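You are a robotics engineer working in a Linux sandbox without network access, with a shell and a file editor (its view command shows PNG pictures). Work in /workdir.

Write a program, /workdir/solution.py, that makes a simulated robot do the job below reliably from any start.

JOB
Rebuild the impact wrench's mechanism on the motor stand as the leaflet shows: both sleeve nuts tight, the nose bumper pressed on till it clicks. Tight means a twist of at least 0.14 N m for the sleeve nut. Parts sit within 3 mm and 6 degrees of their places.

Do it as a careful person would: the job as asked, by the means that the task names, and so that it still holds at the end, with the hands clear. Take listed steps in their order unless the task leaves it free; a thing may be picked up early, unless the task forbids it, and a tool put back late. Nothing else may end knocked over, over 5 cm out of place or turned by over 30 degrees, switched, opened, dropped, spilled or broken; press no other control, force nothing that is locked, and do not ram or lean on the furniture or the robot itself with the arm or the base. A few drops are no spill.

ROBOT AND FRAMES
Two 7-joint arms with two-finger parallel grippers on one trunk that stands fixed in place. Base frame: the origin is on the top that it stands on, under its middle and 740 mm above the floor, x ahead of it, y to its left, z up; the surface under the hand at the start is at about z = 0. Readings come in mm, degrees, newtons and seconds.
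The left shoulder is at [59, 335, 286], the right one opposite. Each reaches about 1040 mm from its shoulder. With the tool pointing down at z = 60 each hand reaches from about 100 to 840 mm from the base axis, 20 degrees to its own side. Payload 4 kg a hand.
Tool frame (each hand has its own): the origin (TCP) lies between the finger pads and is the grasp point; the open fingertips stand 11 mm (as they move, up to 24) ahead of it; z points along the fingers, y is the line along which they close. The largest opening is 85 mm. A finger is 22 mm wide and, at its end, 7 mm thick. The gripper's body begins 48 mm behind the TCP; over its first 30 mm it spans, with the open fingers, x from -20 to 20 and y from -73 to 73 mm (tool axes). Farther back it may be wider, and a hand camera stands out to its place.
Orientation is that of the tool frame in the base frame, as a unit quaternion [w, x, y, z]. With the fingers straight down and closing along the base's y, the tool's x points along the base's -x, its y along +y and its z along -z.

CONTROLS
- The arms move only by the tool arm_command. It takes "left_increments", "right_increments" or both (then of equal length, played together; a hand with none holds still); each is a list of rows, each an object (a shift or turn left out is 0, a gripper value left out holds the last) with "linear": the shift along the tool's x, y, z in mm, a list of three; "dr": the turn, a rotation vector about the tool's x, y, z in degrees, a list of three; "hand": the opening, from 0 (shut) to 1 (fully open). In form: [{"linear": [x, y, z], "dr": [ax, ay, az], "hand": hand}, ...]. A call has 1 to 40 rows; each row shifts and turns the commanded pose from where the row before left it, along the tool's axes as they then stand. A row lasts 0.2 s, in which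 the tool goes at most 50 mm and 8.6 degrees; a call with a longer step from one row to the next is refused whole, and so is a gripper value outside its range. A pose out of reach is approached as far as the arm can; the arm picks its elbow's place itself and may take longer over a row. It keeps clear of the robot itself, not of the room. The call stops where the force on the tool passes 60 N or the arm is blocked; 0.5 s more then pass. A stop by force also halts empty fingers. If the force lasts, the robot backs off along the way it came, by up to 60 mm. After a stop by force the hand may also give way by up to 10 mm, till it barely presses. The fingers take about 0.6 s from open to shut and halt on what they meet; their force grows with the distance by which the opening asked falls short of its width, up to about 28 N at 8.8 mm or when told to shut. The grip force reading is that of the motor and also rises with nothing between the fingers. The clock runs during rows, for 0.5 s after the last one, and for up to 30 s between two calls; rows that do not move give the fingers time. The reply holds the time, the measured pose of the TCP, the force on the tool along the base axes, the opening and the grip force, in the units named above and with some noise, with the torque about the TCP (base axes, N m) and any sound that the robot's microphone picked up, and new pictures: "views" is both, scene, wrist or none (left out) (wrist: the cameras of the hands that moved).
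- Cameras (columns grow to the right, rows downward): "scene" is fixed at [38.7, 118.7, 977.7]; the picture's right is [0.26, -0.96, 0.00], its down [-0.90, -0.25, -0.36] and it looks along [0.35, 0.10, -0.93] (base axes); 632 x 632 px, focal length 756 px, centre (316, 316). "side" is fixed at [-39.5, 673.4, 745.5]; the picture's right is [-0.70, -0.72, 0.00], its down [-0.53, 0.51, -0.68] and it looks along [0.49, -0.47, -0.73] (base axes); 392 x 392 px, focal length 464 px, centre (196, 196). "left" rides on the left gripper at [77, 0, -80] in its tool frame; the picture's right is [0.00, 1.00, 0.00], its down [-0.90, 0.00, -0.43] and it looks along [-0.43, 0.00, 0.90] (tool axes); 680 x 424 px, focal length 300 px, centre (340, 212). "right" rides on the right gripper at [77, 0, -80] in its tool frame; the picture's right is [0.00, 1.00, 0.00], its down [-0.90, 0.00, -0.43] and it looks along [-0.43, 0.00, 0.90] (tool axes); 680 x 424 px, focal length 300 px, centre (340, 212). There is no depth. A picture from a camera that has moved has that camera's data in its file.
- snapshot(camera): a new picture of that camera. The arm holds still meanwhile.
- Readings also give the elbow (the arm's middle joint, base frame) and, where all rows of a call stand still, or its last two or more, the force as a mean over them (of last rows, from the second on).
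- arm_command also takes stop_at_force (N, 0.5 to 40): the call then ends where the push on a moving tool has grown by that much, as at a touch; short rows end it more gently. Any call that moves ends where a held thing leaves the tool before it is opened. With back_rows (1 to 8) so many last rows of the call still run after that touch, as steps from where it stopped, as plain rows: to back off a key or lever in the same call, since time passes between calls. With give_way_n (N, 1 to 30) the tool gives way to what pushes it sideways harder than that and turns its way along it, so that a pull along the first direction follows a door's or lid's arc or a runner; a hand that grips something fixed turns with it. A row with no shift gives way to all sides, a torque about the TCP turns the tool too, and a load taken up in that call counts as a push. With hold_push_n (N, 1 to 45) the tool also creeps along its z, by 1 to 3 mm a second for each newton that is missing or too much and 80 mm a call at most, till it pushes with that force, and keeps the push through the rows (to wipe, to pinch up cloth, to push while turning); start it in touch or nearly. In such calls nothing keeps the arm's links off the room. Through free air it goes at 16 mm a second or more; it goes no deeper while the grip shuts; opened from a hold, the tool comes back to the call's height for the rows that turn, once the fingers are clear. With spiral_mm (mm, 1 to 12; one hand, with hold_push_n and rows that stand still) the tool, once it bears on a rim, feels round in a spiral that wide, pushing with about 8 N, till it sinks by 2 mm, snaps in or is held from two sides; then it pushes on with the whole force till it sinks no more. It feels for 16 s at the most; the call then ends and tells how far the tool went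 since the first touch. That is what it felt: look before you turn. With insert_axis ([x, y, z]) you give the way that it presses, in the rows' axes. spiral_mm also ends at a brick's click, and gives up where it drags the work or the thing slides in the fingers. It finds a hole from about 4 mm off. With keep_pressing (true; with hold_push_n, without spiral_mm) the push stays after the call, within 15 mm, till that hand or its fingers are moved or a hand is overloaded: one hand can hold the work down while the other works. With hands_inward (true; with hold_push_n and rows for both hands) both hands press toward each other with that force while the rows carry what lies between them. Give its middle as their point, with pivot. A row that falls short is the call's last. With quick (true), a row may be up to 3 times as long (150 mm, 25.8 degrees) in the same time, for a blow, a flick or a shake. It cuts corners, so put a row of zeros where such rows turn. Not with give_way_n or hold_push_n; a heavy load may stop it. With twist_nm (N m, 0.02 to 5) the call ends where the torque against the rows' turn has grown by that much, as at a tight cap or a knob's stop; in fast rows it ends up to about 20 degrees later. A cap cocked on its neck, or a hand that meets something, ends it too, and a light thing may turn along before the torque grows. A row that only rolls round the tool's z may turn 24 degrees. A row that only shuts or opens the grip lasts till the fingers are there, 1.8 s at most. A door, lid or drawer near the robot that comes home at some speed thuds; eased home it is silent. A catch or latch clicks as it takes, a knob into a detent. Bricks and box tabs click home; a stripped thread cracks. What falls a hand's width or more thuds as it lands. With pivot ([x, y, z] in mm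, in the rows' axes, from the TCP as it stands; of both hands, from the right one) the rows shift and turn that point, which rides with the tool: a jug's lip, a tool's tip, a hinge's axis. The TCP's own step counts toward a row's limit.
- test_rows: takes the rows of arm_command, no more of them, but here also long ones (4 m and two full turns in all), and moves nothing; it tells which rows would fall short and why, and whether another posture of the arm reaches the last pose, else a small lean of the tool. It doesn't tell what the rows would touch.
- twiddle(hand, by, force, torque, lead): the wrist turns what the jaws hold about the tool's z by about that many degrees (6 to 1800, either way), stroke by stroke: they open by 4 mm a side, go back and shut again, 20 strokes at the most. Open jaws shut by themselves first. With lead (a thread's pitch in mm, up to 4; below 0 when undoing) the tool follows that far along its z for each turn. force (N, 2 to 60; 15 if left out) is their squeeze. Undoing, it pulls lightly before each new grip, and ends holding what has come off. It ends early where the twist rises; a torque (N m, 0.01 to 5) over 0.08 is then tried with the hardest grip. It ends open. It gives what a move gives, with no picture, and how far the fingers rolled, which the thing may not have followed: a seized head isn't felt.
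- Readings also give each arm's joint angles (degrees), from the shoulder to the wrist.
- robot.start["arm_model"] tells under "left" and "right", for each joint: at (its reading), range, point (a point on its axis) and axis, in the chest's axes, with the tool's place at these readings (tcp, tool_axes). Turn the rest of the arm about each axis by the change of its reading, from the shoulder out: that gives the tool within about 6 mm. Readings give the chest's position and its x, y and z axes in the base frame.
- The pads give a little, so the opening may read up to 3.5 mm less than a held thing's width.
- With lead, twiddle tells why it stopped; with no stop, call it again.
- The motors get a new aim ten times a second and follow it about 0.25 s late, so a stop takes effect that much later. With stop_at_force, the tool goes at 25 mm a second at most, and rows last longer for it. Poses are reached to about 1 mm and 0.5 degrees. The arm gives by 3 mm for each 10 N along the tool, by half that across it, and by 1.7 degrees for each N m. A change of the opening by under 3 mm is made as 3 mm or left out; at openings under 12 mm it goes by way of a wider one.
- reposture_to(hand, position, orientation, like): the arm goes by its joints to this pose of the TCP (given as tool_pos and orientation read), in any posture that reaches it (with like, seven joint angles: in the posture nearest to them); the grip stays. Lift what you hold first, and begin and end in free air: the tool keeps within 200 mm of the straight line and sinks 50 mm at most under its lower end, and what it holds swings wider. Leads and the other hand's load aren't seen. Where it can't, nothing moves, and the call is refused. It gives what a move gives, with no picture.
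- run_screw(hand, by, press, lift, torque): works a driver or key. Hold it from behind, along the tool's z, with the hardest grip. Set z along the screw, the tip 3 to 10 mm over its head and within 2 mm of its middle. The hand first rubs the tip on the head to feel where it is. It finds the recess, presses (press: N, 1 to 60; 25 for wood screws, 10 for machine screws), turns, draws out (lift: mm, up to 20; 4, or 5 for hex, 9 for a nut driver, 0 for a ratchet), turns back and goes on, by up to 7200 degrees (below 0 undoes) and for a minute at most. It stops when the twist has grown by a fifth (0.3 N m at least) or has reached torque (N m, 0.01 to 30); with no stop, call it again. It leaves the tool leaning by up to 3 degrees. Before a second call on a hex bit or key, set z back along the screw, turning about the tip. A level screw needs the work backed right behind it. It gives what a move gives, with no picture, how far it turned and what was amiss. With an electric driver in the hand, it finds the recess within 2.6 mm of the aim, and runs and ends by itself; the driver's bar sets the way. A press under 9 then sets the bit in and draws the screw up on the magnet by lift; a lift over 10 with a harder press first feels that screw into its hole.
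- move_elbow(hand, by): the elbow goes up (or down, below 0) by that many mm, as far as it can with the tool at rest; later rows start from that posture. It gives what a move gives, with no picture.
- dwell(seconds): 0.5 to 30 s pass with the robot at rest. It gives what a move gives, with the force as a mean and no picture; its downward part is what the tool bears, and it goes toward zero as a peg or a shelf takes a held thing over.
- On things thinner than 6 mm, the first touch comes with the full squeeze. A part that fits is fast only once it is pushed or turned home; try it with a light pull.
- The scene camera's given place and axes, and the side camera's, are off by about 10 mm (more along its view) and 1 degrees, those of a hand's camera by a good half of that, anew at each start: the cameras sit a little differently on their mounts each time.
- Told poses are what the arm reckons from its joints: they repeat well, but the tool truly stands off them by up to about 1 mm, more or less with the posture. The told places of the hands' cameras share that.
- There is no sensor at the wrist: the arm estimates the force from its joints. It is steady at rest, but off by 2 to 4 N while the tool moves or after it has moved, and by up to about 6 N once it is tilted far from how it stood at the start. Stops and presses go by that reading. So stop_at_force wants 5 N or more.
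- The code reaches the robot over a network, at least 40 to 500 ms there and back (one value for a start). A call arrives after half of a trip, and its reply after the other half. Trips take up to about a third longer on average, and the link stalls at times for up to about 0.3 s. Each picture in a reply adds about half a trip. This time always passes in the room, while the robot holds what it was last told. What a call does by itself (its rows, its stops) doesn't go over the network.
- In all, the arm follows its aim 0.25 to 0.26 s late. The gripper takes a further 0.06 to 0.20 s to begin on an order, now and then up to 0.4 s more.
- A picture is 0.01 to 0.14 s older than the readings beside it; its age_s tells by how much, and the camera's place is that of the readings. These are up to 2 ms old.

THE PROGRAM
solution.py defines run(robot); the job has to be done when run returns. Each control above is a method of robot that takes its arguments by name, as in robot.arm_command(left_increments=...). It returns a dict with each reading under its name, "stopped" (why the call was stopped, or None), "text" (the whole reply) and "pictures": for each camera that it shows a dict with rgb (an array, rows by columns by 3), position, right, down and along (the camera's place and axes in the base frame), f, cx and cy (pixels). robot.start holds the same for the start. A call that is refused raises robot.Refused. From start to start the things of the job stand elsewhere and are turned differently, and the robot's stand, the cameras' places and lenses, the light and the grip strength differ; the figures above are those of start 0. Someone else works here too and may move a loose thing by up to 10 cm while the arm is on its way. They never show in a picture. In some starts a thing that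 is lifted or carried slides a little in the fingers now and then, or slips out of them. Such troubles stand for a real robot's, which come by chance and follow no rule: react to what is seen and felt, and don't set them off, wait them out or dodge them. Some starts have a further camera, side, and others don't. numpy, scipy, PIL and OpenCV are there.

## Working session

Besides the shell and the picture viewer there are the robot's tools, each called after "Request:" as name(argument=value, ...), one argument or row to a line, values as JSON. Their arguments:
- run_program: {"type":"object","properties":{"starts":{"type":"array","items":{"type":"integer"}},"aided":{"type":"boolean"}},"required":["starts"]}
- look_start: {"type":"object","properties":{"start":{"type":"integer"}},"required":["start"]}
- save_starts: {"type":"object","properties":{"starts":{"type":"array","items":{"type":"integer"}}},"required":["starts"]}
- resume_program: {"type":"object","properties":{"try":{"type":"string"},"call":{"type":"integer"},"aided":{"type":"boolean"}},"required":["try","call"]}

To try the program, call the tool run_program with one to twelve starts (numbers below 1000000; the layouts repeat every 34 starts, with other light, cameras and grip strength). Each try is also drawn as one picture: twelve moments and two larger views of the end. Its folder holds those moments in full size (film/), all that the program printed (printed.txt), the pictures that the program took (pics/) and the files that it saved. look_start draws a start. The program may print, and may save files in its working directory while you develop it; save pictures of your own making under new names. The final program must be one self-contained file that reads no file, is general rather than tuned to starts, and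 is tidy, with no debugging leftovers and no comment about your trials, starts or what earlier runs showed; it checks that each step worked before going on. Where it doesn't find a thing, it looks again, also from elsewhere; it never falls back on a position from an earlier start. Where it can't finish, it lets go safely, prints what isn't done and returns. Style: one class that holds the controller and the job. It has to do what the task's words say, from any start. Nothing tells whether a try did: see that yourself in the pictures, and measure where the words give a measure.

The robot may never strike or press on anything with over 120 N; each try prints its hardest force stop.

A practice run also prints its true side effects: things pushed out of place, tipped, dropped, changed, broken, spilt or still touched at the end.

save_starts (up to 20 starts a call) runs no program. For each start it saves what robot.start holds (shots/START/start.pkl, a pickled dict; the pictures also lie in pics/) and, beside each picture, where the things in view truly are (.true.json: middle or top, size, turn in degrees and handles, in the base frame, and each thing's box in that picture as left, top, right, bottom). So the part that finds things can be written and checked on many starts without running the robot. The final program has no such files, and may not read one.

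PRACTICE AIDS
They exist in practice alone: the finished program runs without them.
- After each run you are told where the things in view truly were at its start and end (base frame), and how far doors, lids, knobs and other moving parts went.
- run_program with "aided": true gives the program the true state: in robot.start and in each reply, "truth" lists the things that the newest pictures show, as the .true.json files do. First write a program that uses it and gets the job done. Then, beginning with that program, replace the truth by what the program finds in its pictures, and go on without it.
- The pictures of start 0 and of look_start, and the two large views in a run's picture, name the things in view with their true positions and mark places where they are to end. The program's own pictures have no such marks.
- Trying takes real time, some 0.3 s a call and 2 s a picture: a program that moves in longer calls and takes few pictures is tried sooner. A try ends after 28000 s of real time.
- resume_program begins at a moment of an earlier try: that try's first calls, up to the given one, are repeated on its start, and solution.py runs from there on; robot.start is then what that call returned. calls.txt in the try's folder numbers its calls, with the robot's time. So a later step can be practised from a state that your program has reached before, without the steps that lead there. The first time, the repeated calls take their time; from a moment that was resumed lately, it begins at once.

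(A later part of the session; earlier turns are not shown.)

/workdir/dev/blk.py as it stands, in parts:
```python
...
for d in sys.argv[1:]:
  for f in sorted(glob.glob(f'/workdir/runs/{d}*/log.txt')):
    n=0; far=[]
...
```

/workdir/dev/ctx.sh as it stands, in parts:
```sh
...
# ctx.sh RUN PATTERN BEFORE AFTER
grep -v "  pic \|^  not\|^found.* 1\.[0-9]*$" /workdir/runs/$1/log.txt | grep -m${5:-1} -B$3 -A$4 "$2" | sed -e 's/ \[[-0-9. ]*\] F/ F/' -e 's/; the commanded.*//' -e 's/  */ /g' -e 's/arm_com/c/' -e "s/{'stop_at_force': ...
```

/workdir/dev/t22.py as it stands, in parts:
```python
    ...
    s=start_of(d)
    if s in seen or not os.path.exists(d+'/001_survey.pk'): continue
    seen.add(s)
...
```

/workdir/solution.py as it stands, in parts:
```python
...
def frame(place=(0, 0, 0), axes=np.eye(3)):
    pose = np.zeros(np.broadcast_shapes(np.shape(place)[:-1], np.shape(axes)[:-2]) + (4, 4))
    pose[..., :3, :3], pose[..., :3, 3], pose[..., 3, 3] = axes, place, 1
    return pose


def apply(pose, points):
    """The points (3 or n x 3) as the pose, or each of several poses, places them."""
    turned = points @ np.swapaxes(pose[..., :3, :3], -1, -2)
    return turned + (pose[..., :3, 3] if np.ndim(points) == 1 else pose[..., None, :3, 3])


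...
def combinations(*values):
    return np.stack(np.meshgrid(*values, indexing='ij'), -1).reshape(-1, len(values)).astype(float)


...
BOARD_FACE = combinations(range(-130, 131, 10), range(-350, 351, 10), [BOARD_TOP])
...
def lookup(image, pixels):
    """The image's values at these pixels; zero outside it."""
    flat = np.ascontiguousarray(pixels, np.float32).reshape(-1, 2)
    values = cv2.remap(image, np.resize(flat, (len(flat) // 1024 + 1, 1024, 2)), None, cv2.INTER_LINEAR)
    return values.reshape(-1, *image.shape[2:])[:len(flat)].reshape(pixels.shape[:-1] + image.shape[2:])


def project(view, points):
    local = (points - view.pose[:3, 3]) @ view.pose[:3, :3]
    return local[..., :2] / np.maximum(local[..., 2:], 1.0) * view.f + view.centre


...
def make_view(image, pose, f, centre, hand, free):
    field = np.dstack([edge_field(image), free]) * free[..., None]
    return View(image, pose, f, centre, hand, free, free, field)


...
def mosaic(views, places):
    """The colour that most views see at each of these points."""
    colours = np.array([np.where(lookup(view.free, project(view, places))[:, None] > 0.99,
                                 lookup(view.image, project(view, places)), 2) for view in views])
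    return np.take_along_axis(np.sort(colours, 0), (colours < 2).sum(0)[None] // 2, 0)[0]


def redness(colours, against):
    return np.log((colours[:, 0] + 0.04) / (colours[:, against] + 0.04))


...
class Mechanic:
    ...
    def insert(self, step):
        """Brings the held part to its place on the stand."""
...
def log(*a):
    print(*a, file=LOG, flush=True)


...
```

View /workdir/runs/027_start60/film.png

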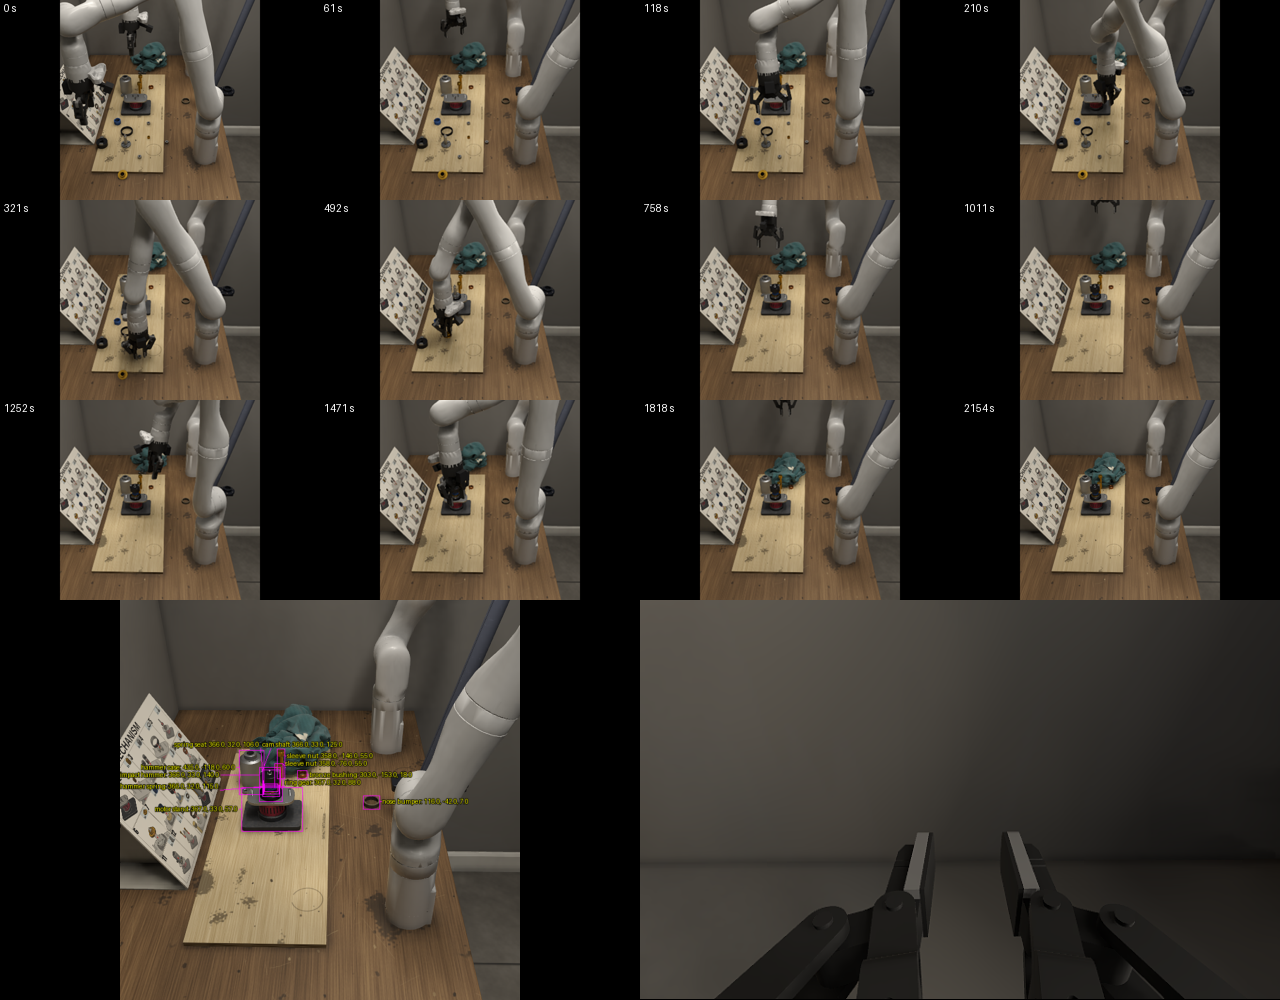

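```bash
cd /workdir; grep -v "  pic " runs/027_start60/log.txt | awk '/===== anvil/{f=1} f' | grep "anvil\|!!!\|^plan\|^sight\|in hand" | cut -c1-150 | head -70; ls runs/027_start60/*.pk | tail -32 | xargs -n1 basename | tr '\n' ' '; cat dev/sh.py
```

```text
===== anvil
  not anvil [ 363.9 -329.    10.1] 92 0.4
  not anvil [ 364.1 -322.5   26.4] 37 0.29
  not anvil [ 345.  -334.9   10. ] 93 0.21
!!! stopped in row 8 (right hand): the arm was blocked (upper arm on something outside); the commanded pose is now the measured one 
  not anvil [ 363.8 -329.3   10.2] 92 0.4
  not anvil [ 364.  -323.1   26. ] 38 0.28
  not anvil [ 351.9 -317.6   30.3] 16 0.2
  not anvil [ 376.9 -321.9   26.1] 37 0.2
  not anvil [ 363.4 -329.5    9.3] 90 0.5
  not anvil [ 362.  -315.7   26.6] 15 0.39
  not anvil [ 353.2 -325.    29.9] 14 0.31
  not anvil [ 371.5 -325.5   29.9] 18 0.31
  not anvil [ 341.1 -333.6    9.7] 91 0.26
  not anvil [ 344.7 -330.9    9.8] 88 0.25
  not anvil [ 385.9 -329.3    9.9] 93 0.24
  not anvil [ 224.1 -411.4   24.5] 0 0.23
  not anvil [ 375.2 -318.    28.8] 16 0.22
  not anvil [ 364.6 -329.4    9.8] 93 0.37
  not anvil [ 364.  -322.9   26.1] 37 0.27
!!! stopped in row 9 (right hand): the arm was blocked (upper arm on something outside); the commanded pose is now the measured one 
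  not anvil [ 363.5 -329.3   10.1] 91 0.43
  not anvil [ 363.7 -322.4   26.4] 38 0.28
  not anvil [ 363.5 -329.5    9.5] 90 0.49
  not anvil [ 362.1 -315.6   26.5] 16 0.4
  not anvil [ 353.2 -325.1   29.9] 15 0.31
  not anvil [ 225.1 -410.2   24.5] 0 0.29
  not anvil [ 344.7 -331.     9.8] 88 0.25
  not anvil [ 385.8 -329.3    9.8] 94 0.25
  not anvil [ 341.2 -333.6    9.8] 91 0.25
  not anvil [ 363.9 -329.2   10. ] 92 0.39
  not anvil [ 363.8 -322.6   26.3] 37 0.28
!!! stopped in row 9 (right hand): the arm was blocked (upper arm on something outside); the commanded pose is now the measured one 
!!! stopped in row 1 (right hand): the arm was blocked (upper arm on something outside); the commanded pose is now the measured one 
  not anvil [ 363.5 -329.4    9.4] 90 0.49
  not anvil [ 362.1 -315.7   26.5] 16 0.4
  not anvil [ 353.3 -325.    30. ] 15 0.3
  not anvil [ 225.2 -410.4   24.5] 0 0.29
  not anvil [ 341.1 -333.8    9.7] 91 0.27
  not anvil [ 344.7 -331.     9.8] 88 0.25
  not anvil [ 386.  -329.1    9.9] 93 0.25
  not anvil [ 375.4 -317.9   28.9] 16 0.22
  not anvil [ 363.8 -322.7   26.3] 38 0.26
  not anvil [ 364.7 -328.5   10.2] 93 0.25
  not anvil [ 352.4 -324.8   29.6] 15 0.2
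!!! stopped in row 9 (right hand): the arm was blocked (upper arm on something outside); the commanded pose is now the measured one 
!!! stopped in row 1 (right hand): the arm was blocked (upper arm on something outside); the commanded pose is now the measured one 
  not anvil [ 363.4 -329.6    9.4] 90 0.48
  not anvil [ 362.  -315.9   26.5] 16 0.4
  not anvil [ 353.1 -325.3   29.9] 15 0.31
  not anvil [ 367.8 -327.5   30. ] 17 0.29
  not anvil [ 341.  -333.8    9.8] 91 0.26
  not anvil [ 224.4 -411.1   24.5] 0 0.25
  not anvil [ 375.3 -318.1   29.6] 16 0.25
  not anvil [ 385.8 -328.9    9.8] 93 0.25
  not anvil [ 344.6 -331.     9.8] 88 0.24
found anvil [ 363.7 -329.3    9.7] 91 0.43
plan anvil right False pitch 90 pick 15 w 18 30 merit 4.1
sight anvil [-0.36  0.44 -0.18 -0.42 -2.26  0.6 ] 0.7 0.7
plan anvil right False pitch 90 pick 15 w 18 30 merit 5.5
sight anvil [ 0.28  0.16 -0.12 -0.28 -0.25 -0.16] 0.72 0.72
in hand [ 0.56  0.41  0.58  0.    0.62 -0.72] 0.25
in hand [-0.18  0.07  0.12 -0.    0.62 -0.33] 0.17
plan anvil right True pitch 0 pick 0 w 18 30 merit 19.2
sight anvil [ 11.   -10.91  -0.    -0.    -0.    84.61] -0.2 -0.08
!!! it is no longer where it was 
  not anvil [ 303.4 -231.5   36.5] 0 0.24
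LookupError: not found: anvil
065_sight.pk 066_hand.pk 067_hand.pk 068_stand.pk 069_hand.pk 070_stand.pk 071_sits.pk 072_round.pk 073_round.pk 074_again.pk 075_round.pk 076_round.pk 077_again.pk 078_round.pk 079_again.pk 080_round.pk 081_again.pk 082_round.pk 083_sight.pk 084_sight.pk 085_hand.pk 086_hand.pk 087_sight.pk 088_round.pk 089_again.pk 090_round.pk 091_round.pk 092_round.pk 093_again.pk 094_round.pk 095_round.pk 096_round.pk import sys,pickle,glob,numpy as np,cv2,argparse
a=argparse.ArgumentParser();a.add_argument('run');a.add_argument('pats',nargs='+');a.add_argument('-c',type=int,default=4);a.add_argument('-s',type=int,default=340);a.add_argument('-f',action='store_true');a.add_argument('-n',action='store_true');a.add_argument('-p',type=float,default=1.3)
a=a.parse_args()
d=glob.glob(f'/workdir/runs/{a.run}*')[0]
ims=[]
for p in a.pats:
  for f in sorted(glob.glob(f'{d}/*{p}*.pk')):
    D=pickle.load(open(f,'rb'))
    for D in ([dict(view=v,edges=[]) for v in D] if isinstance(D,list) else [D]):
        im=D['view']['rgb']; E=np.vstack(D['edges']) if D['edges'] else np.zeros((0,2))
        if a.f or len(E)<3: s=a.s/680; M=np.array([[s,0,0],[0,s,0.]]); size=(a.s,int(424*s))
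        else:
            c=(E.min(0)+E.max(0))/2; h=max((E.max(0)-E.min(0)).max()/2*a.p,30); s=a.s/2/h; M=np.array([[s,0,a.s/2-s*c[0]],[0,s,a.s/2-s*c[1]]]); size=(a.s,a.s)
        im=(255*(cv2.warpAffine(im,M,size,flags=cv2.INTER_CUBIC)/255.)**.7).astype(np.uint8)
        if not a.n:
            for u in E@M[:,:2].T+M[:,2]: cv2.circle(im,(int(round(u[0])),int(round(u[1]))),1 if a.s>300 else 0,(0,255,0),-1)
        cv2.putText(im,f.split('/')[-1][:-3],(3,14),0,.45,(255,255,0),1); ims.append(im)
h=max(i.shape[0] for i in ims);w=max(i.shape[1] for i in ims); c=min(a.c,len(ims))
W=np.zeros((h*((len(ims)+c-1)//c),w*c,3),np.uint8)
for k,i in enumerate(ims): W[(k//c)*h:(k//c)*h+i.shape[0],(k%c)*w:(k%c)*w+i.shape[1]]=i
cv2.imwrite('/workdir/pics/m.png',W[:,:,::-1])
```

```bash
cd /workdir; cat src/3_vision.py
```

```text
# ---------------------------------------------------------------- pictures

# A picture made ready for fitting. free: the pixels that count; open: those whose edges are yet to be explained.
View = namedtuple('View', 'image pose f centre hand free open field')


def lookup(image, pixels):
    """The image's values at these pixels; zero outside it."""
    flat = np.ascontiguousarray(pixels, np.float32).reshape(-1, 2)
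    values = cv2.remap(image, np.resize(flat, (len(flat) // 1024 + 1, 1024, 2)), None, cv2.INTER_LINEAR)
    return values.reshape(-1, *image.shape[2:])[:len(flat)].reshape(pixels.shape[:-1] + image.shape[2:])


def project(view, points):
    local = (points - view.pose[:3, 3]) @ view.pose[:3, :3]
    return local[..., :2] / np.maximum(local[..., 2:], 1.0) * view.f + view.centre


def rays(view, pixels):
    return unit(np.c_[(pixels - view.centre) / view.f, np.ones(len(pixels))] @ view.pose[:3, :3].T)


def edge_field(image):
    """Each pixel's edge direction as a doubled-angle vector, of length near 1 where the contrast is good."""
    smooth = np.log(cv2.GaussianBlur(image, (0, 0), 0.7) + 0.25)
    u, v = cv2.Sobel(smooth, -1, 1, 0) / 8, cv2.Sobel(smooth, -1, 0, 1) / 8
    uu, vv, uv = (u * u).mean(2), (v * v).mean(2), (u * v).mean(2)
    return cv2.GaussianBlur(np.dstack([vv - uu, -2 * uv]) / (uu + vv + 0.025 ** 2)[..., None], (0, 0), 1.0)


def make_view(image, pose, f, centre, hand, free):
    field = np.dstack([edge_field(image), free]) * free[..., None]
    return View(image, pose, f, centre, hand, free, free, field)


def coarse(view):
    """The view with its edges blurred, at half the size."""
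    field = cv2.pyrDown(cv2.GaussianBlur(view.field, (0, 0), 2.3))
    return view._replace(f=view.f / 2, centre=view.centre / 2, free=view.free[::2, ::2].copy(), field=field)


def views_of(point, views, count=6):
    """The nearest views that show this point."""
    showing = [view for view in views if lookup(view.free, project(view, point)) > 0]
    return sorted(showing, key=lambda view: norm(view.pose[:3, 3] - point))[:count]


def mosaic(views, places):
    """The colour that most views see at each of these points."""
    colours = np.array([np.where(lookup(view.free, project(view, places))[:, None] > 0.99,
                                 lookup(view.image, project(view, places)), 2) for view in views])
    return np.take_along_axis(np.sort(colours, 0), (colours < 2).sum(0)[None] // 2, 0)[0]


def redness(colours, against):
    return np.log((colours[:, 0] + 0.04) / (colours[:, against] + 0.04))


def warmth(colours):
    return np.median(redness(colours, 2))


# ---------------------------------------------------------------- camera calibration

def match_features(views):
    """Follows spots of texture through the views: the view, the spot and the pixel of each sighting."""
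    sift = cv2.SIFT_create(1500, contrastThreshold=0.008, enable_precise_upscale=True)
    pixels, marks = [], []
    for view in views:
        keys, mark = sift.detectAndCompute(np.uint8(255 * view.image.mean(2)), np.uint8(view.free))
        pixels.append(np.array([key.pt for key in keys]).reshape(-1, 2))
        marks.append(np.sqrt(mark / mark.sum(1, keepdims=True)) if keys else None)
    first = np.cumsum([0] + [len(found) for found in pixels])
    links = [np.zeros((2, 0), int)]
    for i, j in itertools.combinations(np.flatnonzero(np.diff(first) > 10), 2):
        alike = marks[i] @ marks[j].T
        a, b = np.arange(len(alike)), alike.argmax(1)
        best = alike[a, b]
        mutual = best >= alike.max(0)[b]
        alike[a, b] = 0
        square = unit(np.cross(rays(views[i], pixels[i]), rays(views[j], pixels[j][b])))
        miss = abs(square @ (views[i].pose[:3, 3] - views[j].pose[:3, 3]))
        good = mutual & (1 - best < 0.55 * (1 - alike.max(1))) & (miss < 30)
        if good.sum() >= 6:
            links.append(np.stack([first[i] + a[good], first[j] + b[good]]))
    links = np.hstack(links)
    spot = connected_components(coo_matrix((np.ones(links.shape[1]), tuple(links)), shape=(first[-1],) * 2))[1]
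    which = np.repeat(np.arange(len(views)), np.diff(first))
    count, distinct = np.bincount(spot), np.bincount(np.unique(np.stack([spot, which]), axis=1)[0])
    keep = ((count >= 3) & (count == distinct))[spot]
    return which[keep], np.unique(spot[keep], return_inverse=True)[1], np.vstack(pixels)[keep]


def summed(index, values, count):
    total = np.zeros((count,) + values.shape[1:])
    np.add.at(total, index, values)
    return total


def small_move(step):
    return frame(step[..., :3], Rotation.from_rotvec(step[..., 3:]).as_matrix())


def adjust_views(views):
    """Bundle adjustment. Gives the views with their poses corrected, and each hand's camera error and its arm's offset."""
    which, spot, pixels = match_features(views)
    if len(spot) < 200:
        raise RuntimeError('the pictures show too little to calibrate the cameras')
    n, m, f, centre = len(views), spot.max() + 1, views[0].f, views[0].centre
    told = np.array([view.pose for view in views])
    ways = unit(np.einsum('kij,kj->ki', told[which, :3, :3], np.c_[(pixels - centre) / f, np.ones(len(pixels))]))
    across = np.eye(3) - ways[:, :, None] * ways[:, None]
    spots = np.linalg.solve(summed(spot, across, m) + 1e-4 * np.eye(3), summed(spot, across @ told[which, :3, 3:], m))[..., 0]
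    shared = np.vstack([np.kron([view.hand == hand for hand in SIDE],
                                np.c_[np.eye(6), np.r_[view.pose[:3, :3].T, np.zeros((3, 3))]]) for view in views])
    shared_doubt = np.tile([10.0] * 3 + [0.012] * 3 + [1.0] * 3, 2) ** 2
    prior = inverse(shared * shared_doubt @ shared.T + np.diag(np.tile([0.4] * 3 + [0.001] * 3, n) ** 2))
    shifts = np.zeros((n, 6))
    for scale in np.maximum(12 * 0.7 ** np.arange(16), 0.8):
        poses = (told @ small_move(shifts))[which]
        local = np.einsum('kij,ki->kj', poses[:, :3, :3], spots[spot] - poses[:, :3, 3])
        depth = np.maximum(local[:, 2:], 50)
        error = pixels - centre - f * local[:, :2] / depth
        weight = 1 / (1 + (error ** 2).sum(1) / scale ** 2) ** 2
        slope = f / depth[:, None] * (np.eye(2, 3) - (local[:, :2] / depth)[:, :, None] * Z)
        by_spot = slope @ poses[:, :3, :3].transpose(0, 2, 1)
        by_view = np.concatenate([-slope, np.cross(slope, local[:, None])], 2)
        spot_t, view_t = (by.transpose(0, 2, 1) * weight[:, None, None] for by in (by_spot, by_view))
        doubt = inverse(summed(spot, spot_t @ by_spot, m) + 1e-4 * np.eye(3))
        pull = summed(spot, spot_t @ error[..., None], m).ravel()
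        mixed, eased = np.zeros((2, n, 6, m, 3))
        mixed[which, :, spot], eased[which, :, spot] = view_t @ by_spot, view_t @ by_spot @ doubt[spot]
        mixed, eased = mixed.reshape(6 * n, -1), eased.reshape(6 * n, -1)
        step = np.linalg.solve(block_diag(*summed(which, view_t @ by_view, n)) + prior - eased @ mixed.T,
                               summed(which, view_t @ error[..., None], n).ravel() - prior @ shifts.ravel() - eased @ pull)
        shifts += step.reshape(n, 6)
        spots += (doubt @ (pull - step @ mixed).reshape(m, 3, 1))[..., 0]
    sink = BOARD_TOP - np.median(spots[abs(spots[:, 2] - BOARD_TOP) < 4, 2])
    views = [view._replace(pose=raised(view.pose @ small_move(shift), sink)) for view, shift in zip(views, shifts)]
    errors = (shared_doubt * (shared.T @ prior @ shifts.ravel())).reshape(2, 9)
    log('calibration', len(spot), round(sink, 2), errors[0] * ([1] * 3 + [1e3] * 3 + [1] * 3), errors[1] * ([1] * 3 + [1e3] * 3 + [1] * 3))  #D
    return views, {hand: (small_move(error[:6]), frame(error[6:] + Z * sink)) for hand, error in zip(SIDE, errors)}


# ---------------------------------------------------------------- laying shapes on pictures

# The least merit of a fit that needs no closer look, that finds a thing, and that bears out a part's place on the stand.
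PLAIN, SURE, SEEN = 0.8, 0.5, 0.22


def edge_points(shape, eye):
    """The shape's edge samples; those of round walls lie on the outline as seen from the eye, or from each eye."""
    way = eye[..., None, :2] - shape.points[:, :2]
    span = np.maximum(norm(way, axis=-1), 1e-3)
    share = np.minimum(abs(shape.radii) / span, 1)
    towards, aside = abs(shape.radii) * share / span, shape.radii * np.sqrt(1 - share ** 2) / span
    x = shape.points[:, 0] + towards * way[..., 0] - aside * way[..., 1]
    y = shape.points[:, 1] + towards * way[..., 1] + aside * way[..., 0]
    return np.stack([x, y, np.broadcast_to(shape.points[:, 2], x.shape)], -1)


def hidden(shape, points, eye):
    """Whether the shape stands between each point and the eye."""
    way, points = np.float32(unit(eye - points)), np.float32(points)
    along = np.float32(np.maximum(((shape.middle - points) * way).sum(-1) - shape.reach, 0) + 0.5)
    blocked = np.zeros(points.shape[:-1], bool)
    for step in range(40):
        gap = distance(shape.blocks, points + way * along[..., None])
        blocked |= gap < -0.25
        along += np.maximum(gap, 0.5 + 0.1 * step)
    return blocked | (distance(shape.blocks, points) < -0.1)


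def visible_edges(shape, pose, view, others):
    """The edge samples that this view shows past the other bodies: their points and their directions."""
    eye = view.pose[:3, 3]
    own_eye = apply(inverse(pose), eye)
    local = edge_points(shape, own_eye)
    points = apply(pose, local)
    seen = (lookup(view.free, project(view, points)) > 0.99) & ~hidden(shape, local, own_eye)
    way = apply(pose, shape.middle) - eye
    for other, place in others:
        offset = apply(place, other.middle) - eye
        if norm(offset - np.clip(offset @ way / (way @ way), 0, 1) * way) < shape.reach + other.reach:
            back = inverse(place)
            seen[seen] = ~hidden(other, apply(back, points[seen]), apply(back, eye))
    return local[seen], shape.tangents[seen]


def without(view, bodies, covered=()):
    """The view with the edges of these bodies blanked, and all of what the covered ones hide."""
    keep = np.ones(view.free.shape, np.uint8)
    for shape, pose in bodies:
        local, tangents = visible_edges(shape, pose, view, ())
        ends = [project(view, apply(pose, local + way * shape.pitch * tangents)) for way in (-0.6, 0.6)]
        cv2.polylines(keep, list(np.int32(np.stack(ends, 1) + 0.5)), False, 0, 4)
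    for shape, pose in covered:
        points = apply(pose, shape.rims)
        points = points[(points - view.pose[:3, 3]) @ view.pose[:3, 2] > 20]
        if len(points) > 2:
            cv2.fillConvexPoly(keep, cv2.convexHull(np.int32(project(view, points))), 0)
    return view._replace(field=view.field * np.float32(np.dstack([keep, keep, 0.5 + 0.5 * keep])), open=view.open * keep)


def find_edges(view, pixels, normals, reach):
    """The offset to the likeliest edge of the picture along each normal, and that edge's contrast."""
    steps = np.arange(-np.ceil(2 * reach) - 1.5, np.ceil(2 * reach) + 1.6, 0.5)
    line = pixels[:, None] + normals[:, None] * steps[:, None]
    aside = normals[:, None, ::-1] * [1, -1]
    profile = sum(lookup(view.image, line + k * aside) for k in (-1, 0, 1)) / 3
    slope = np.sqrt(((profile[:, 2:] - profile[:, :-2]) ** 2).mean(-1))
    before, peak, after, steps = slope[:, :-2], slope[:, 1:-1], slope[:, 2:], steps[2:-2]
    merit = np.where((peak > before) & (peak >= after), peak / (peak + 0.06) * np.exp(-0.5 * (steps / reach) ** 2), 0)
    pick = np.arange(len(pixels)), merit.argmax(1)
    shift = 0.25 * (after - before)[pick] / np.maximum((2 * peak - before - after)[pick], 1e-6)
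    offsets = steps[pick[1]] + np.clip(shift, -0.25, 0.25)
    return offsets, peak[pick] * (merit[pick] > 0) * lookup(view.open, pixels + normals * offsets[:, None])


def fit(shape, pose, views, doubt, reaches=(3, 2, 1.5, 1, 1), others=()):
    """Moves the pose, within its doubt (3 shifts, 3 turns), till the shape's edges lie on those of the pictures.

    Gives the pose and the share of the edges that were met."""
    prior = np.diag(1 / np.square(np.array(doubt, float)))
    total = np.zeros(6)
    for count, reach in enumerate(reaches):
        if count % 3 == 0:
            edges = [(view, *visible_edges(shape, pose, view, others)) for view in views]
            edges = [entry for entry in edges if len(entry[1]) >= 5]
            if not edges:
                return pose, 0.0
        centre = apply(pose, shape.middle)
        found = []
        for view, local, tangents in edges:
            points = apply(pose, local)
            pixels = project(view, points)
            normals = unit(project(view, apply(pose, local + 0.1 * tangents)) - pixels)[:, ::-1] * [1, -1]
            slope = np.stack([((project(view, points + 0.1 * axis) - pixels) * normals).sum(1) * 10 for axis in (X, Y, Z)], 1)
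            found.append(np.c_[slope, np.radians(np.cross(points - centre, slope)), *find_edges(view, pixels, normals, reach)])
        found = np.vstack(found)
        slope, offset, contrast = found[:, :6], found[:, 6], found[:, 7]
        step = np.zeros(6)
        for _ in range(4):
            weight = contrast ** 2 / (contrast ** 2 + 0.04 ** 2) / (1 + ((offset - slope @ step) / (0.6 * reach)) ** 2) ** 2
            weighed = slope.T * weight * min(1, 50 * len(edges) / len(weight))
            step = np.linalg.solve(weighed @ slope + prior, weighed @ offset - prior @ total)
        pose, total = nudged(pose, step, centre), total + step
    return pose, float(weight.mean())


def aspects(shape):
    """For each direction of view, 64 edge samples that show, in an order that spreads any first few well."""
    if shape.aspects is None:
        rise, about = np.radians(combinations(range(6, 180, 12), range(-174, 180, 12))).T
        ways = np.c_[np.sin(rise) * np.cos(about), np.sin(rise) * np.sin(about), np.cos(rise)]
        eyes = shape.middle + max(300, 3 * shape.reach) * ways
        points = edge_points(shape, eyes)
        share = np.arange(64) * 0.618034 % 1
        picks = np.array([np.flatnonzero(seen)[(share * seen.sum()).astype(int)]
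                          for seen in ~hidden(shape, points, eyes[:, None])])
        shape.aspects = np.float32(np.dstack([np.take_along_axis(points, picks[..., None], 1), shape.tangents[picks]]))
    return shape.aspects


def likeness(shape, poses, views, samples=64, nearest=6):
    """How well the edges in the nearest views bear out each of many poses, from about 0 to 1."""
    middles = apply(poses, shape.middle)
    spans = np.array([norm(middles - view.pose[:3, 3], axis=1) for view in views])
    if shape.reach < 200:
        spans += 1e4 * np.array([lookup(view.free, project(view, middles)) < 1 for view in views])
    limit = np.minimum(np.sort(spans, 0)[min(nearest, len(views)) - 1], 650)
    total, count = np.zeros((2, len(poses)))
    for view, span in zip(views, spans):
        use = np.flatnonzero(span <= limit)
        local = np.float32(inverse(view.pose) @ poses[use])
        spin = local[:, :3, :3].transpose(0, 2, 1)
        eye = unit(-(spin @ local[:, :3, 3:])[..., 0] - shape.middle)
        rise = np.degrees(np.arccos(eye[:, 2] * 0.9999)) // 12
        about = (np.degrees(np.arctan2(eye[:, 1], eye[:, 0])) + 180) // 12 % 30
        edges = aspects(shape)[(rise * 30 + about).astype(int), :samples]
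        points, tangents = edges[..., :3] @ spin + local[:, None, :3, 3], edges[..., 3:] @ spin
        slant = points[..., :2] / np.maximum(points[..., 2:], 1)
        u, v = np.moveaxis(tangents[..., :2] - slant * tangents[..., 2:], -1, 0)
        field = lookup(view.field, slant * view.f + np.float32(view.centre))
        total[use] += ((field[..., 0] * (u * u - v * v) + field[..., 1] * 2 * u * v) / (u * u + v * v + 1e-3)).sum(1)
        count[use] += field[..., 2].sum(1)
    return total / (count + 0.25 * samples)


def likeliest(shape, groups, views):
    """Of the poses in all these groups, those that the views bear out best, the best first."""
    poses, scores, waiting = np.zeros((0, 4, 4)), np.zeros(0), []
    for group in itertools.chain(groups, [None]):
        waiting += [] if group is None else [group]
        if waiting and (group is None or sum(map(len, waiting)) > 40000):
            fresh, waiting = np.vstack(waiting), []
            scores = np.r_[scores, likeness(shape, fresh, views, 12, 2)]
            best = np.argsort(-scores)[:20000]
            poses, scores = np.r_[poses, fresh][best], scores[best]
    for samples, nearest in ((24, 4), (64, 6)):
        poses = poses[np.argsort(-likeness(shape, poses, views, samples, nearest))[:2000]]
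    return poses


def resting(shape, axes, places, floor):
    """Poses with these axes, the shape's middle over each place and its lowest point on the floor."""
    heights = np.broadcast_to(floor - (shape.rims @ axes[2]).min(), len(places))
    return frame(np.c_[places - (axes @ shape.middle)[:2], heights], axes)


def beyond(pose, slab, places):
    """How far each place lies beyond the slab's four edges: +x, +y, -x, -y."""
    local = (places - pose[:2, 3]) @ pose[:2, :2]
    return np.c_[local, -local] - np.tile([slab.length, slab.width], 2) / 2


def rest_poses(kind, places, slabs):
    """Groups of poses in which a thing can rest at these places: upright or fallen, flat or over a slab's edge.

    The slabs, each with its pose, stand on one another."""
    shape = kind.shape
    pace = 5 if shape.reach > 50 else 8 if shape.reach > 40 else 12
    upright = [turn(Z, yaw) for yaw in np.arange(0, kind.period or 1, pace)]
    fallen = [turn(Z, yaw) @ turn(Y, tilt) @ turn(Z, roll) for tilt, roll in kind.lying
              for yaw in np.arange(0, (kind.period or 1) if tilt == 180 else 180 if kind in REVERSIBLE else 360, pace)]
    leaning = [(tilt, axes) for tilt in (16, 27, 38) for axes in upright if shape.reach < 40]
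    leaning += [(tilt, axes) for tilt in (8, 16) for axes in fallen if 30 < shape.reach < 50]
    floor, flat = 0, places
    for pose, slab in slabs:
        edges = beyond(pose, slab, places)
        if slab.low == 0:
            for side, outward in enumerate((pose[:3, 0], pose[:3, 1], -pose[:3, 0], -pose[:3, 1])):
                out, along = edges[:, side], np.delete(edges, side, 1).max(1)
                near = places[(out > -3 - 0.2 * shape.reach) & (out < shape.reach) & (along < 5)]
                yield from (resting(shape, turn(np.cross(Z, outward), tilt) @ axes, near, floor) for tilt, axes in leaning)
            flat = flat[beyond(pose, slab, flat).max(1) > 0]
        yield from (resting(shape, axes, flat, floor) for axes in upright + fallen)
        floor, flat = pose[2, 3] + slab.high, places[edges.max(1) <= 0]
    yield from (resting(shape, axes, flat, floor) for axes in upright + fallen)


def busy_places(views, low, high, reach, pitch=2.5):
    """Places on a grid; where the grid is large, only those with many edges within this reach."""
    xs, ys = (np.arange(a, b, pitch) for a, b in zip(low, high))
    places = combinations(xs, ys)
    points = np.c_[places, np.full(len(places), 10)]
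    total = 0
    for view in views:
        field = lookup(view.field, project(view, points))
        total += np.c_[np.hypot(field[:, 0], field[:, 1]), field[:, 2]] * (norm(points - view.pose[:3, 3], axis=1) < 520)[:, None]
    size = 2 * int(reach / pitch) + 1
    density = cv2.blur((total[:, 0] / (total[:, 1] + 0.5)).reshape(len(xs), -1), (size, size)).ravel()
    return places[np.argsort(-density)[:max(5000, len(places) // 5)]]


def overlapping(one, other):
    """Whether two things would take up the same room; narrow bores count as filled."""
    for a, b in ((one, other), (other, one)):
        blocks = [block for block in a.kind.shape.blocks if block.solid or block.length > 30]
        points = np.r_[b.kind.shape.rims, b.kind.shape.core]
        if (distance(blocks, apply(inverse(a.pose) @ b.pose, points)) < -1).mean() > 0.04:
            return True
    return False


def fixtures(board, views):
    """The shapes and poses of the robot's trunk and of what stands round the board: walls, leaflet and cloth."""
    poses = frame(board[:3, 3] + combinations(np.arange(150, 180, 2), np.arange(-130, 130, 2), [0]), turn(Y, -60))
    found = [(TRUNK, np.eye(4)), (WALLS, board), (LEAFLET, poses[likeness(LEAFLET, poses, views, 64, 12).argmax()])]
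    places = board[:3, 3] + combinations(range(-300, 300, 10), range(-700, 700, 10), [80])
    wood = np.median(redness(mosaic(views, apply(board, BOARD_FACE)), 1))
    teal = places[redness(mosaic(views, places), 1) < wood - 0.25]
    if len(teal) > 100:
        found.append((CLOTH, frame(np.median(teal, 0) * [1, 1, 0])))
    log('leaflet, cloth', [pose[:3, 3] - board[:3, 3] for _, pose in found[2:]])  #D
    return found
```

```bash
cd /workdir; python3 dev/sh.py 027_start60 072_round 083_sight 084_sight 085_hand 086_hand 087_sight -c 3 -s 520 -f; grep -v "  pic \|^  not" runs/027_start60/log.txt | awk '/^found anvil/{f=1} f' | sed -e 's/ \[[-0-9. ]*\] F/ F/' -e 's/; the commanded.*//' -e 's/  */ /g' -e 's/arm_com/c/' -e "s/{'stop_at_force': 7}/feel/" | cut -c1-160 | head -44; grep "leaflet, cloth\|^board" runs/027_start60/log.txt
```

```text
found anvil [ 363.7 -329.3 9.7] 91 0.43
plan anvil right False pitch 90 pick 15 w 18 30 merit 4.1
 > 1554.7 r c 3 [ 364. -339.9 154.3] F [1.2, 0.5, -0.8] Tz 0.07 w 30.4 0.1 j [31, 14, 40, 126, -13, 44, -72] 
travel [ 384.72 -339.29 88.38] 155 False
 > 1556.2 r c 2 [ 384.5 -339.9 154.3] F [-1.4, -0.5, -0.7] Tz -0.05 w 30.4 0.2 j [24, 28, 38, 109, -16, 65, -69] 
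 > 1557.9 r move_el 0 {'by': 100} [ 384.8 -339.7 154.4] F [-3.0, -1.1, -0.9] Tz -0.07 w 30.4 0.1 j [18, 26, 28, 109, -12, 64, -74] 
 > 1559.6 r c 4 [ 384.6 -339.2 87.9] F [0.2, 1.0, 1.4] Tz 0.1 w 30.4 0.1 j [14, 33, 24, 113, -15, 53, -72] 
sight anvil [-0.36 0.44 -0.18 -0.42 -2.26 0.6 ] 0.7 0.7
plan anvil right False pitch 90 pick 15 w 18 30 merit 5.5
 > 1562.7 r c 3 [ 384.7 -339.2 87.9] F [0.1, 1.0, 1.5] Tz 0.1 w 30.4 0.1 j [14, 33, 24, 113, -15, 53, -72] 
travel [ 385.03 -338.49 89. ] 89 False
 > 1563.8 r c 1 [ 385.5 -339. 89.1] F [-1.4, -0.6, -0.1] Tz -0.08 w 30.4 0.1 j [15, 33, 24, 113, -15, 53, -72] 
sight anvil [ 0.28 0.16 -0.12 -0.28 -0.25 -0.16] 0.72 0.72
 > 1566.1 r c 3 [ 374.8 -338.8 52.4] F [1.1, 1.1, -0.3] Tz 0.2 w 30.4 0.0 j [14, 37, 22, 117, -17, 45, -70] 
 > 1568.7 r c 8 feel [ 369.5 -337.9 31.7] F [0.5, -0.1, 2.4] Tz 0.05 w 30.4 0.1 j [13, 39, 21, 118, -19, 42, -69] 
 > 1570.4 r c 3 [ 369.5 -337.7 32.6] F [-0.5, 0.1, 3.7] Tz -0.01 w 18.0 34.2 j [13, 39, 21, 118, -19, 42, -69] 
in hand [ 0.56 0.41 0.58 0. 0.62 -0.72] 0.25
 > 1572.6 r c 3 [ 370. -338.3 51.6] F [-0.7, 0.0, -2.2] Tz -0.22 w 18.0 33.6 j [14, 36, 22, 118, -17, 44, -70] 
travel [ 379.45 -247.23 76.27] 96 True
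 > 1574.0 r c 2 [ 370. -338.2 96.6] F [-0.2, 0.3, -2.5] Tz -0.14 w 18.0 34.1 j [16, 30, 25, 116, -14, 52, -73] 
 > 1578.6 r c 18 [ 374.8 -292.3 95.7] F [0.8, -1.3, -2.4] Tz 0.0 w 18.0 33.8 j [-18, 46, -15, 98, -8, 73, 34] 
 > 1580.3 r c 4 [ 375.7 -283. 96.2] F [0.0, -1.6, -0.7] Tz -0.17 w 18.0 33.7 j [-24, 52, -24, 94, -5, 77, 55] 
elbow 88.61091017646709 175.50493608029308
 > 1582.3 r move_el 0 {'by': 100} [ 375.6 -283. 95.9] F [-0.6, -0.4, -2.5] Tz -0.29 w 18.0 33.8 j [-9, 49, 1, 94, -19, 80, 71] 
 > 1584.9 r c 8 [ 377.7 -262.8 96.1] F [0.5, -1.2, -1.9] Tz -0.2 w 18.0 34.0 j [-20, 58, -17, 87, -14, 87, 114] 
elbow 98.51091017646706 164.00325267632303
 > 1586.3 r move_el 0 {'by': 100} [ 377.7 -262.5 96.1] F [0.1, 0.3, -2.5] Tz 0.05 w 18.0 33.6 j [-16, 58, -10, 88, -18, 88, 118] 
 > 1588.9 r c 8 [ 378.2 -262.5 330.2] F [1.0, 0.4, -3.2] Tz 0.08 w 18.0 33.8 j [-17, 37, -13, 78, -23, 115, 105] 
 > 1591.8 r repostu 0 [ 379.4 -246.9 329.9] F [0.3, -1.2, -3.1] Tz -0.16 w 18.0 34.3 j [-19, 42, -16, 78, -27, 117, 142] 
 > 1595.4 r c 13 [ 379.1 -246.9 76.2] F [-0.5, -0.6, -0.4] Tz -0.14 w 18.0 33.6 j [-20, 67, -17, 82, -17, 92, 154] 
in hand [-0.18 0.07 0.12 -0. 0.62 -0.33] 0.17
 slid? [-0.83 0.53 0.95 -0. 0.75 -1.4 ] 0.21 False
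 > 1597.3 r c 1 [ 378.8 -247.1 69.2] F [0.2, 0.5, 0.7] Tz 0.15 w 18.0 33.9 j [-20, 67, -17, 82, -17, 90, 154] 
 > 1600.2 r c 13 feel [ 378.2 -247.1 60.6] F [-0.1, -1.0, 2.9] Tz -0.1 w 18.0 34.2 j [-20, 69, -17, 82, -16, 90, 154] stopped in row 10 (right hand): touch 
 > 1606.6 r c 3 [ 379.2 -247.1 59.6] F [-0.1, -1.4, 0.1] Tz -0.24 w 25.2 0.0 j [-19, 69, -17, 82, -16, 90, 154] 
 > 1609.0 r c 6 [ 410.7 -273.8 77.6] F [-0.7, -0.2, -0.5] Tz -0.36 w 25.2 0.1 j [-20, 69, -16, 73, -15, 98, 152] 
plan anvil right True pitch 0 pick 0 w 18 30 merit 19.2
 > 1611.0 r c 3 [ 410.6 -273.3 77.6] F [-0.4, -0.8, -0.8] Tz -0.4 w 30.0 0.1 j [-20, 69, -16, 73, -15, 98, 152] 
travel [ 365.06 -235.51 113.63] 114 False
 > 1612.3 r c 2 [ 410.7 -272.8 113.9] F [0.0, 0.4, -2.9] Tz -0.3 w 30.0 0.1 j [-21, 65, -18, 75, -16, 100, 150] 
 > 1613.5 r c 1 [ 406.2 -269.4 112.5] F [0.9, -1.2, -0.4] Tz -0.05 w 30.0 0.1 j [-21, 61, -18, 80, -15, 94, 151] 
elbow 91.41091017646704 156.2603939422579
 > 1615.3 r move_el 0 {'by': 100} [ 406.1 -269.4 112.8] F [1.3, -1.2, -1.0] Tz -0.05 w 30.0 0.1 j [-18, 60, -12, 80, -18, 95, 155] 
 > 1618.0 r c 8 [ 406.1 -268.8 330.7] F [0.5, 0.0, -2.0] Tz -0.22 w 30.0 0.0 j [-20, 42, -18, 71, -23, 118, 141] 
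board [365.06  64.49  -0.01]
leaflet, cloth [array([164.,   2.,   0.]), array([ -50.  , -500.  ,    0.01])]
```

View /workdir/pics/m.png

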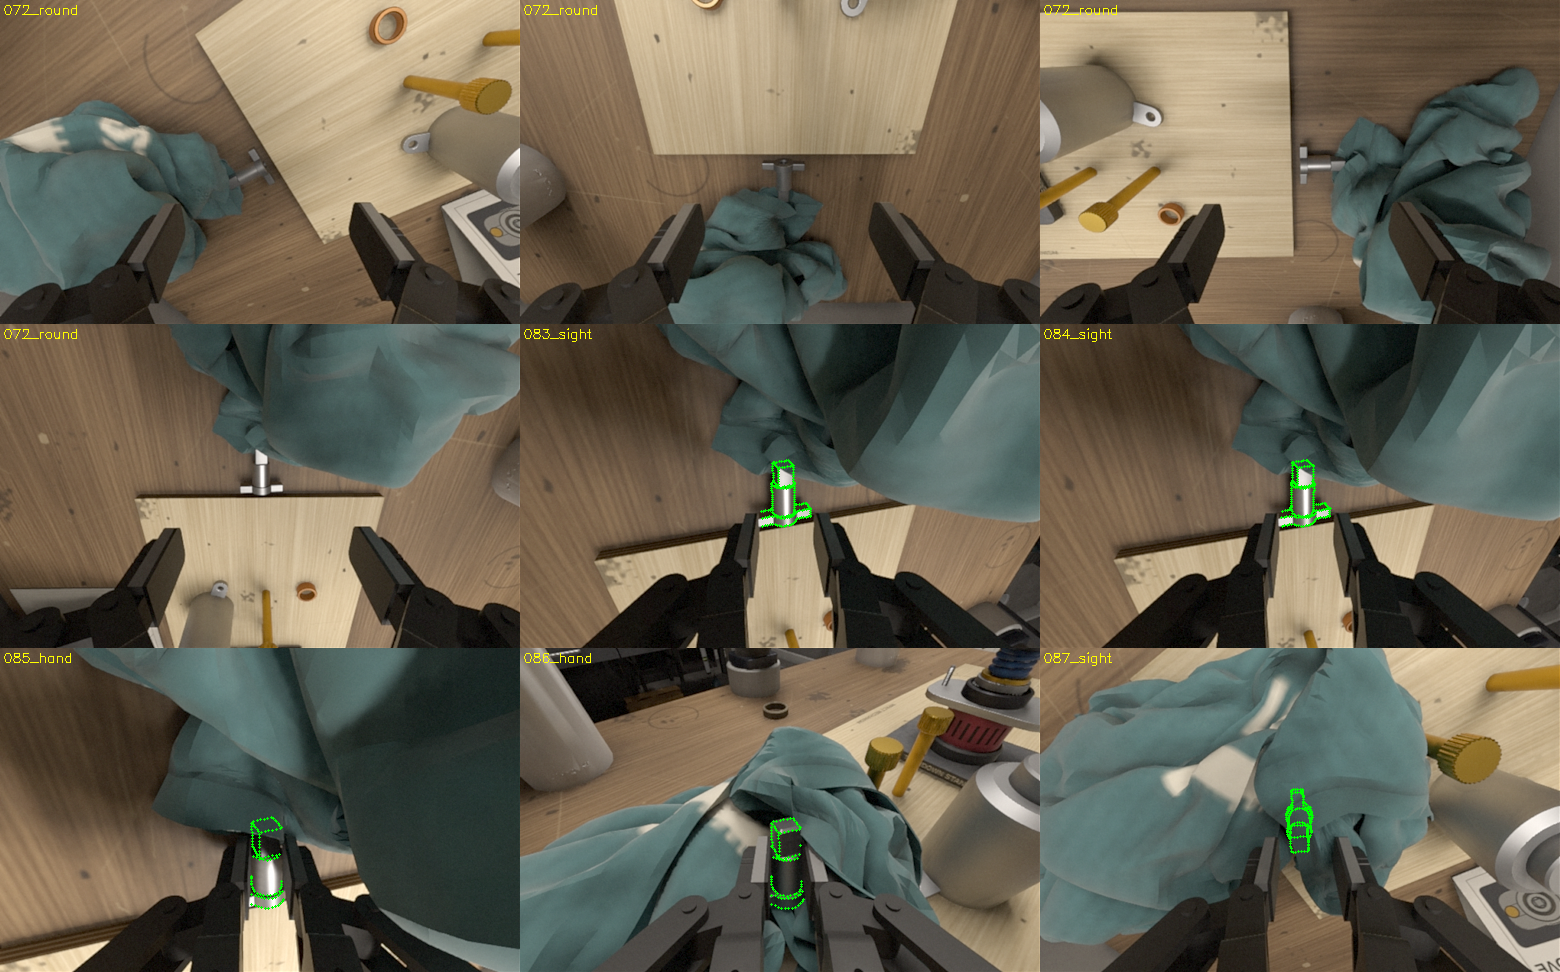

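```bash
cd /workdir; cat > dev/t24.py <<'E'
import sys,pickle,glob,numpy as np,cv2,os
os.chdir('/tmp'); sys.path.insert(0,'/workdir')
from solution import *
def load(f): return [make_view(np.float32(v['rgb'])/255,v['pose'],v['f'],v['centre'],v['hand'],np.float32(v['free'])) for v in pickle.load(open(f,'rb'))]
ims=[]
for d in sys.argv[1:]:
    d=glob.glob(f'/workdir/runs/{d}')[0]
    views=load(d+'/001_survey.pk')
    b=[l for l in open(d+'/log.txt') if l.startswith('board')][0]
    board=frame(np.array(b[b.index('[')+1:b.index(']')].split(),float))
    wood = np.median(redness(mosaic(views, apply(board, BOARD_FACE)), 1))
    xs,ys=np.arange(-250,200,2.),np.arange(-640,-280,2.)
    row=[]
    for z in (8,25):
        places=board[:3,3]+combinations(xs,ys,[z])
        m=mosaic(views,places)
        im=np.uint8(np.clip(m,0,1).reshape(len(xs),len(ys),3)**.7*255)
        row.append(im)
        teal=(redness(m,1)<wood-.25).reshape(len(xs),len(ys))
        seen=np.array([lookup(v.free,project(v,places))>.99 for v in views])
        t=np.array([redness(lookup(v.image,project(v,places)),1)<wood-.25 for v in views])&seen
        hull=(t.sum(0)>=0.85*seen.sum(0))&(seen.sum(0)>1)
        o=im.copy(); o[teal]=(255,0,0); o[hull.reshape(teal.shape)]=(255,255,0); row.append(o)
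    ims.append(np.hstack(row))
W=cv2.resize(np.vstack(ims),None,fx=2,fy=2,interpolation=cv2.INTER_NEAREST)
cv2.imwrite('/workdir/pics/m.png',W[:,:,::-1])
E
python3 dev/t24.py 027_start60 027_start36 026_start33
```

```text
(no output)
```

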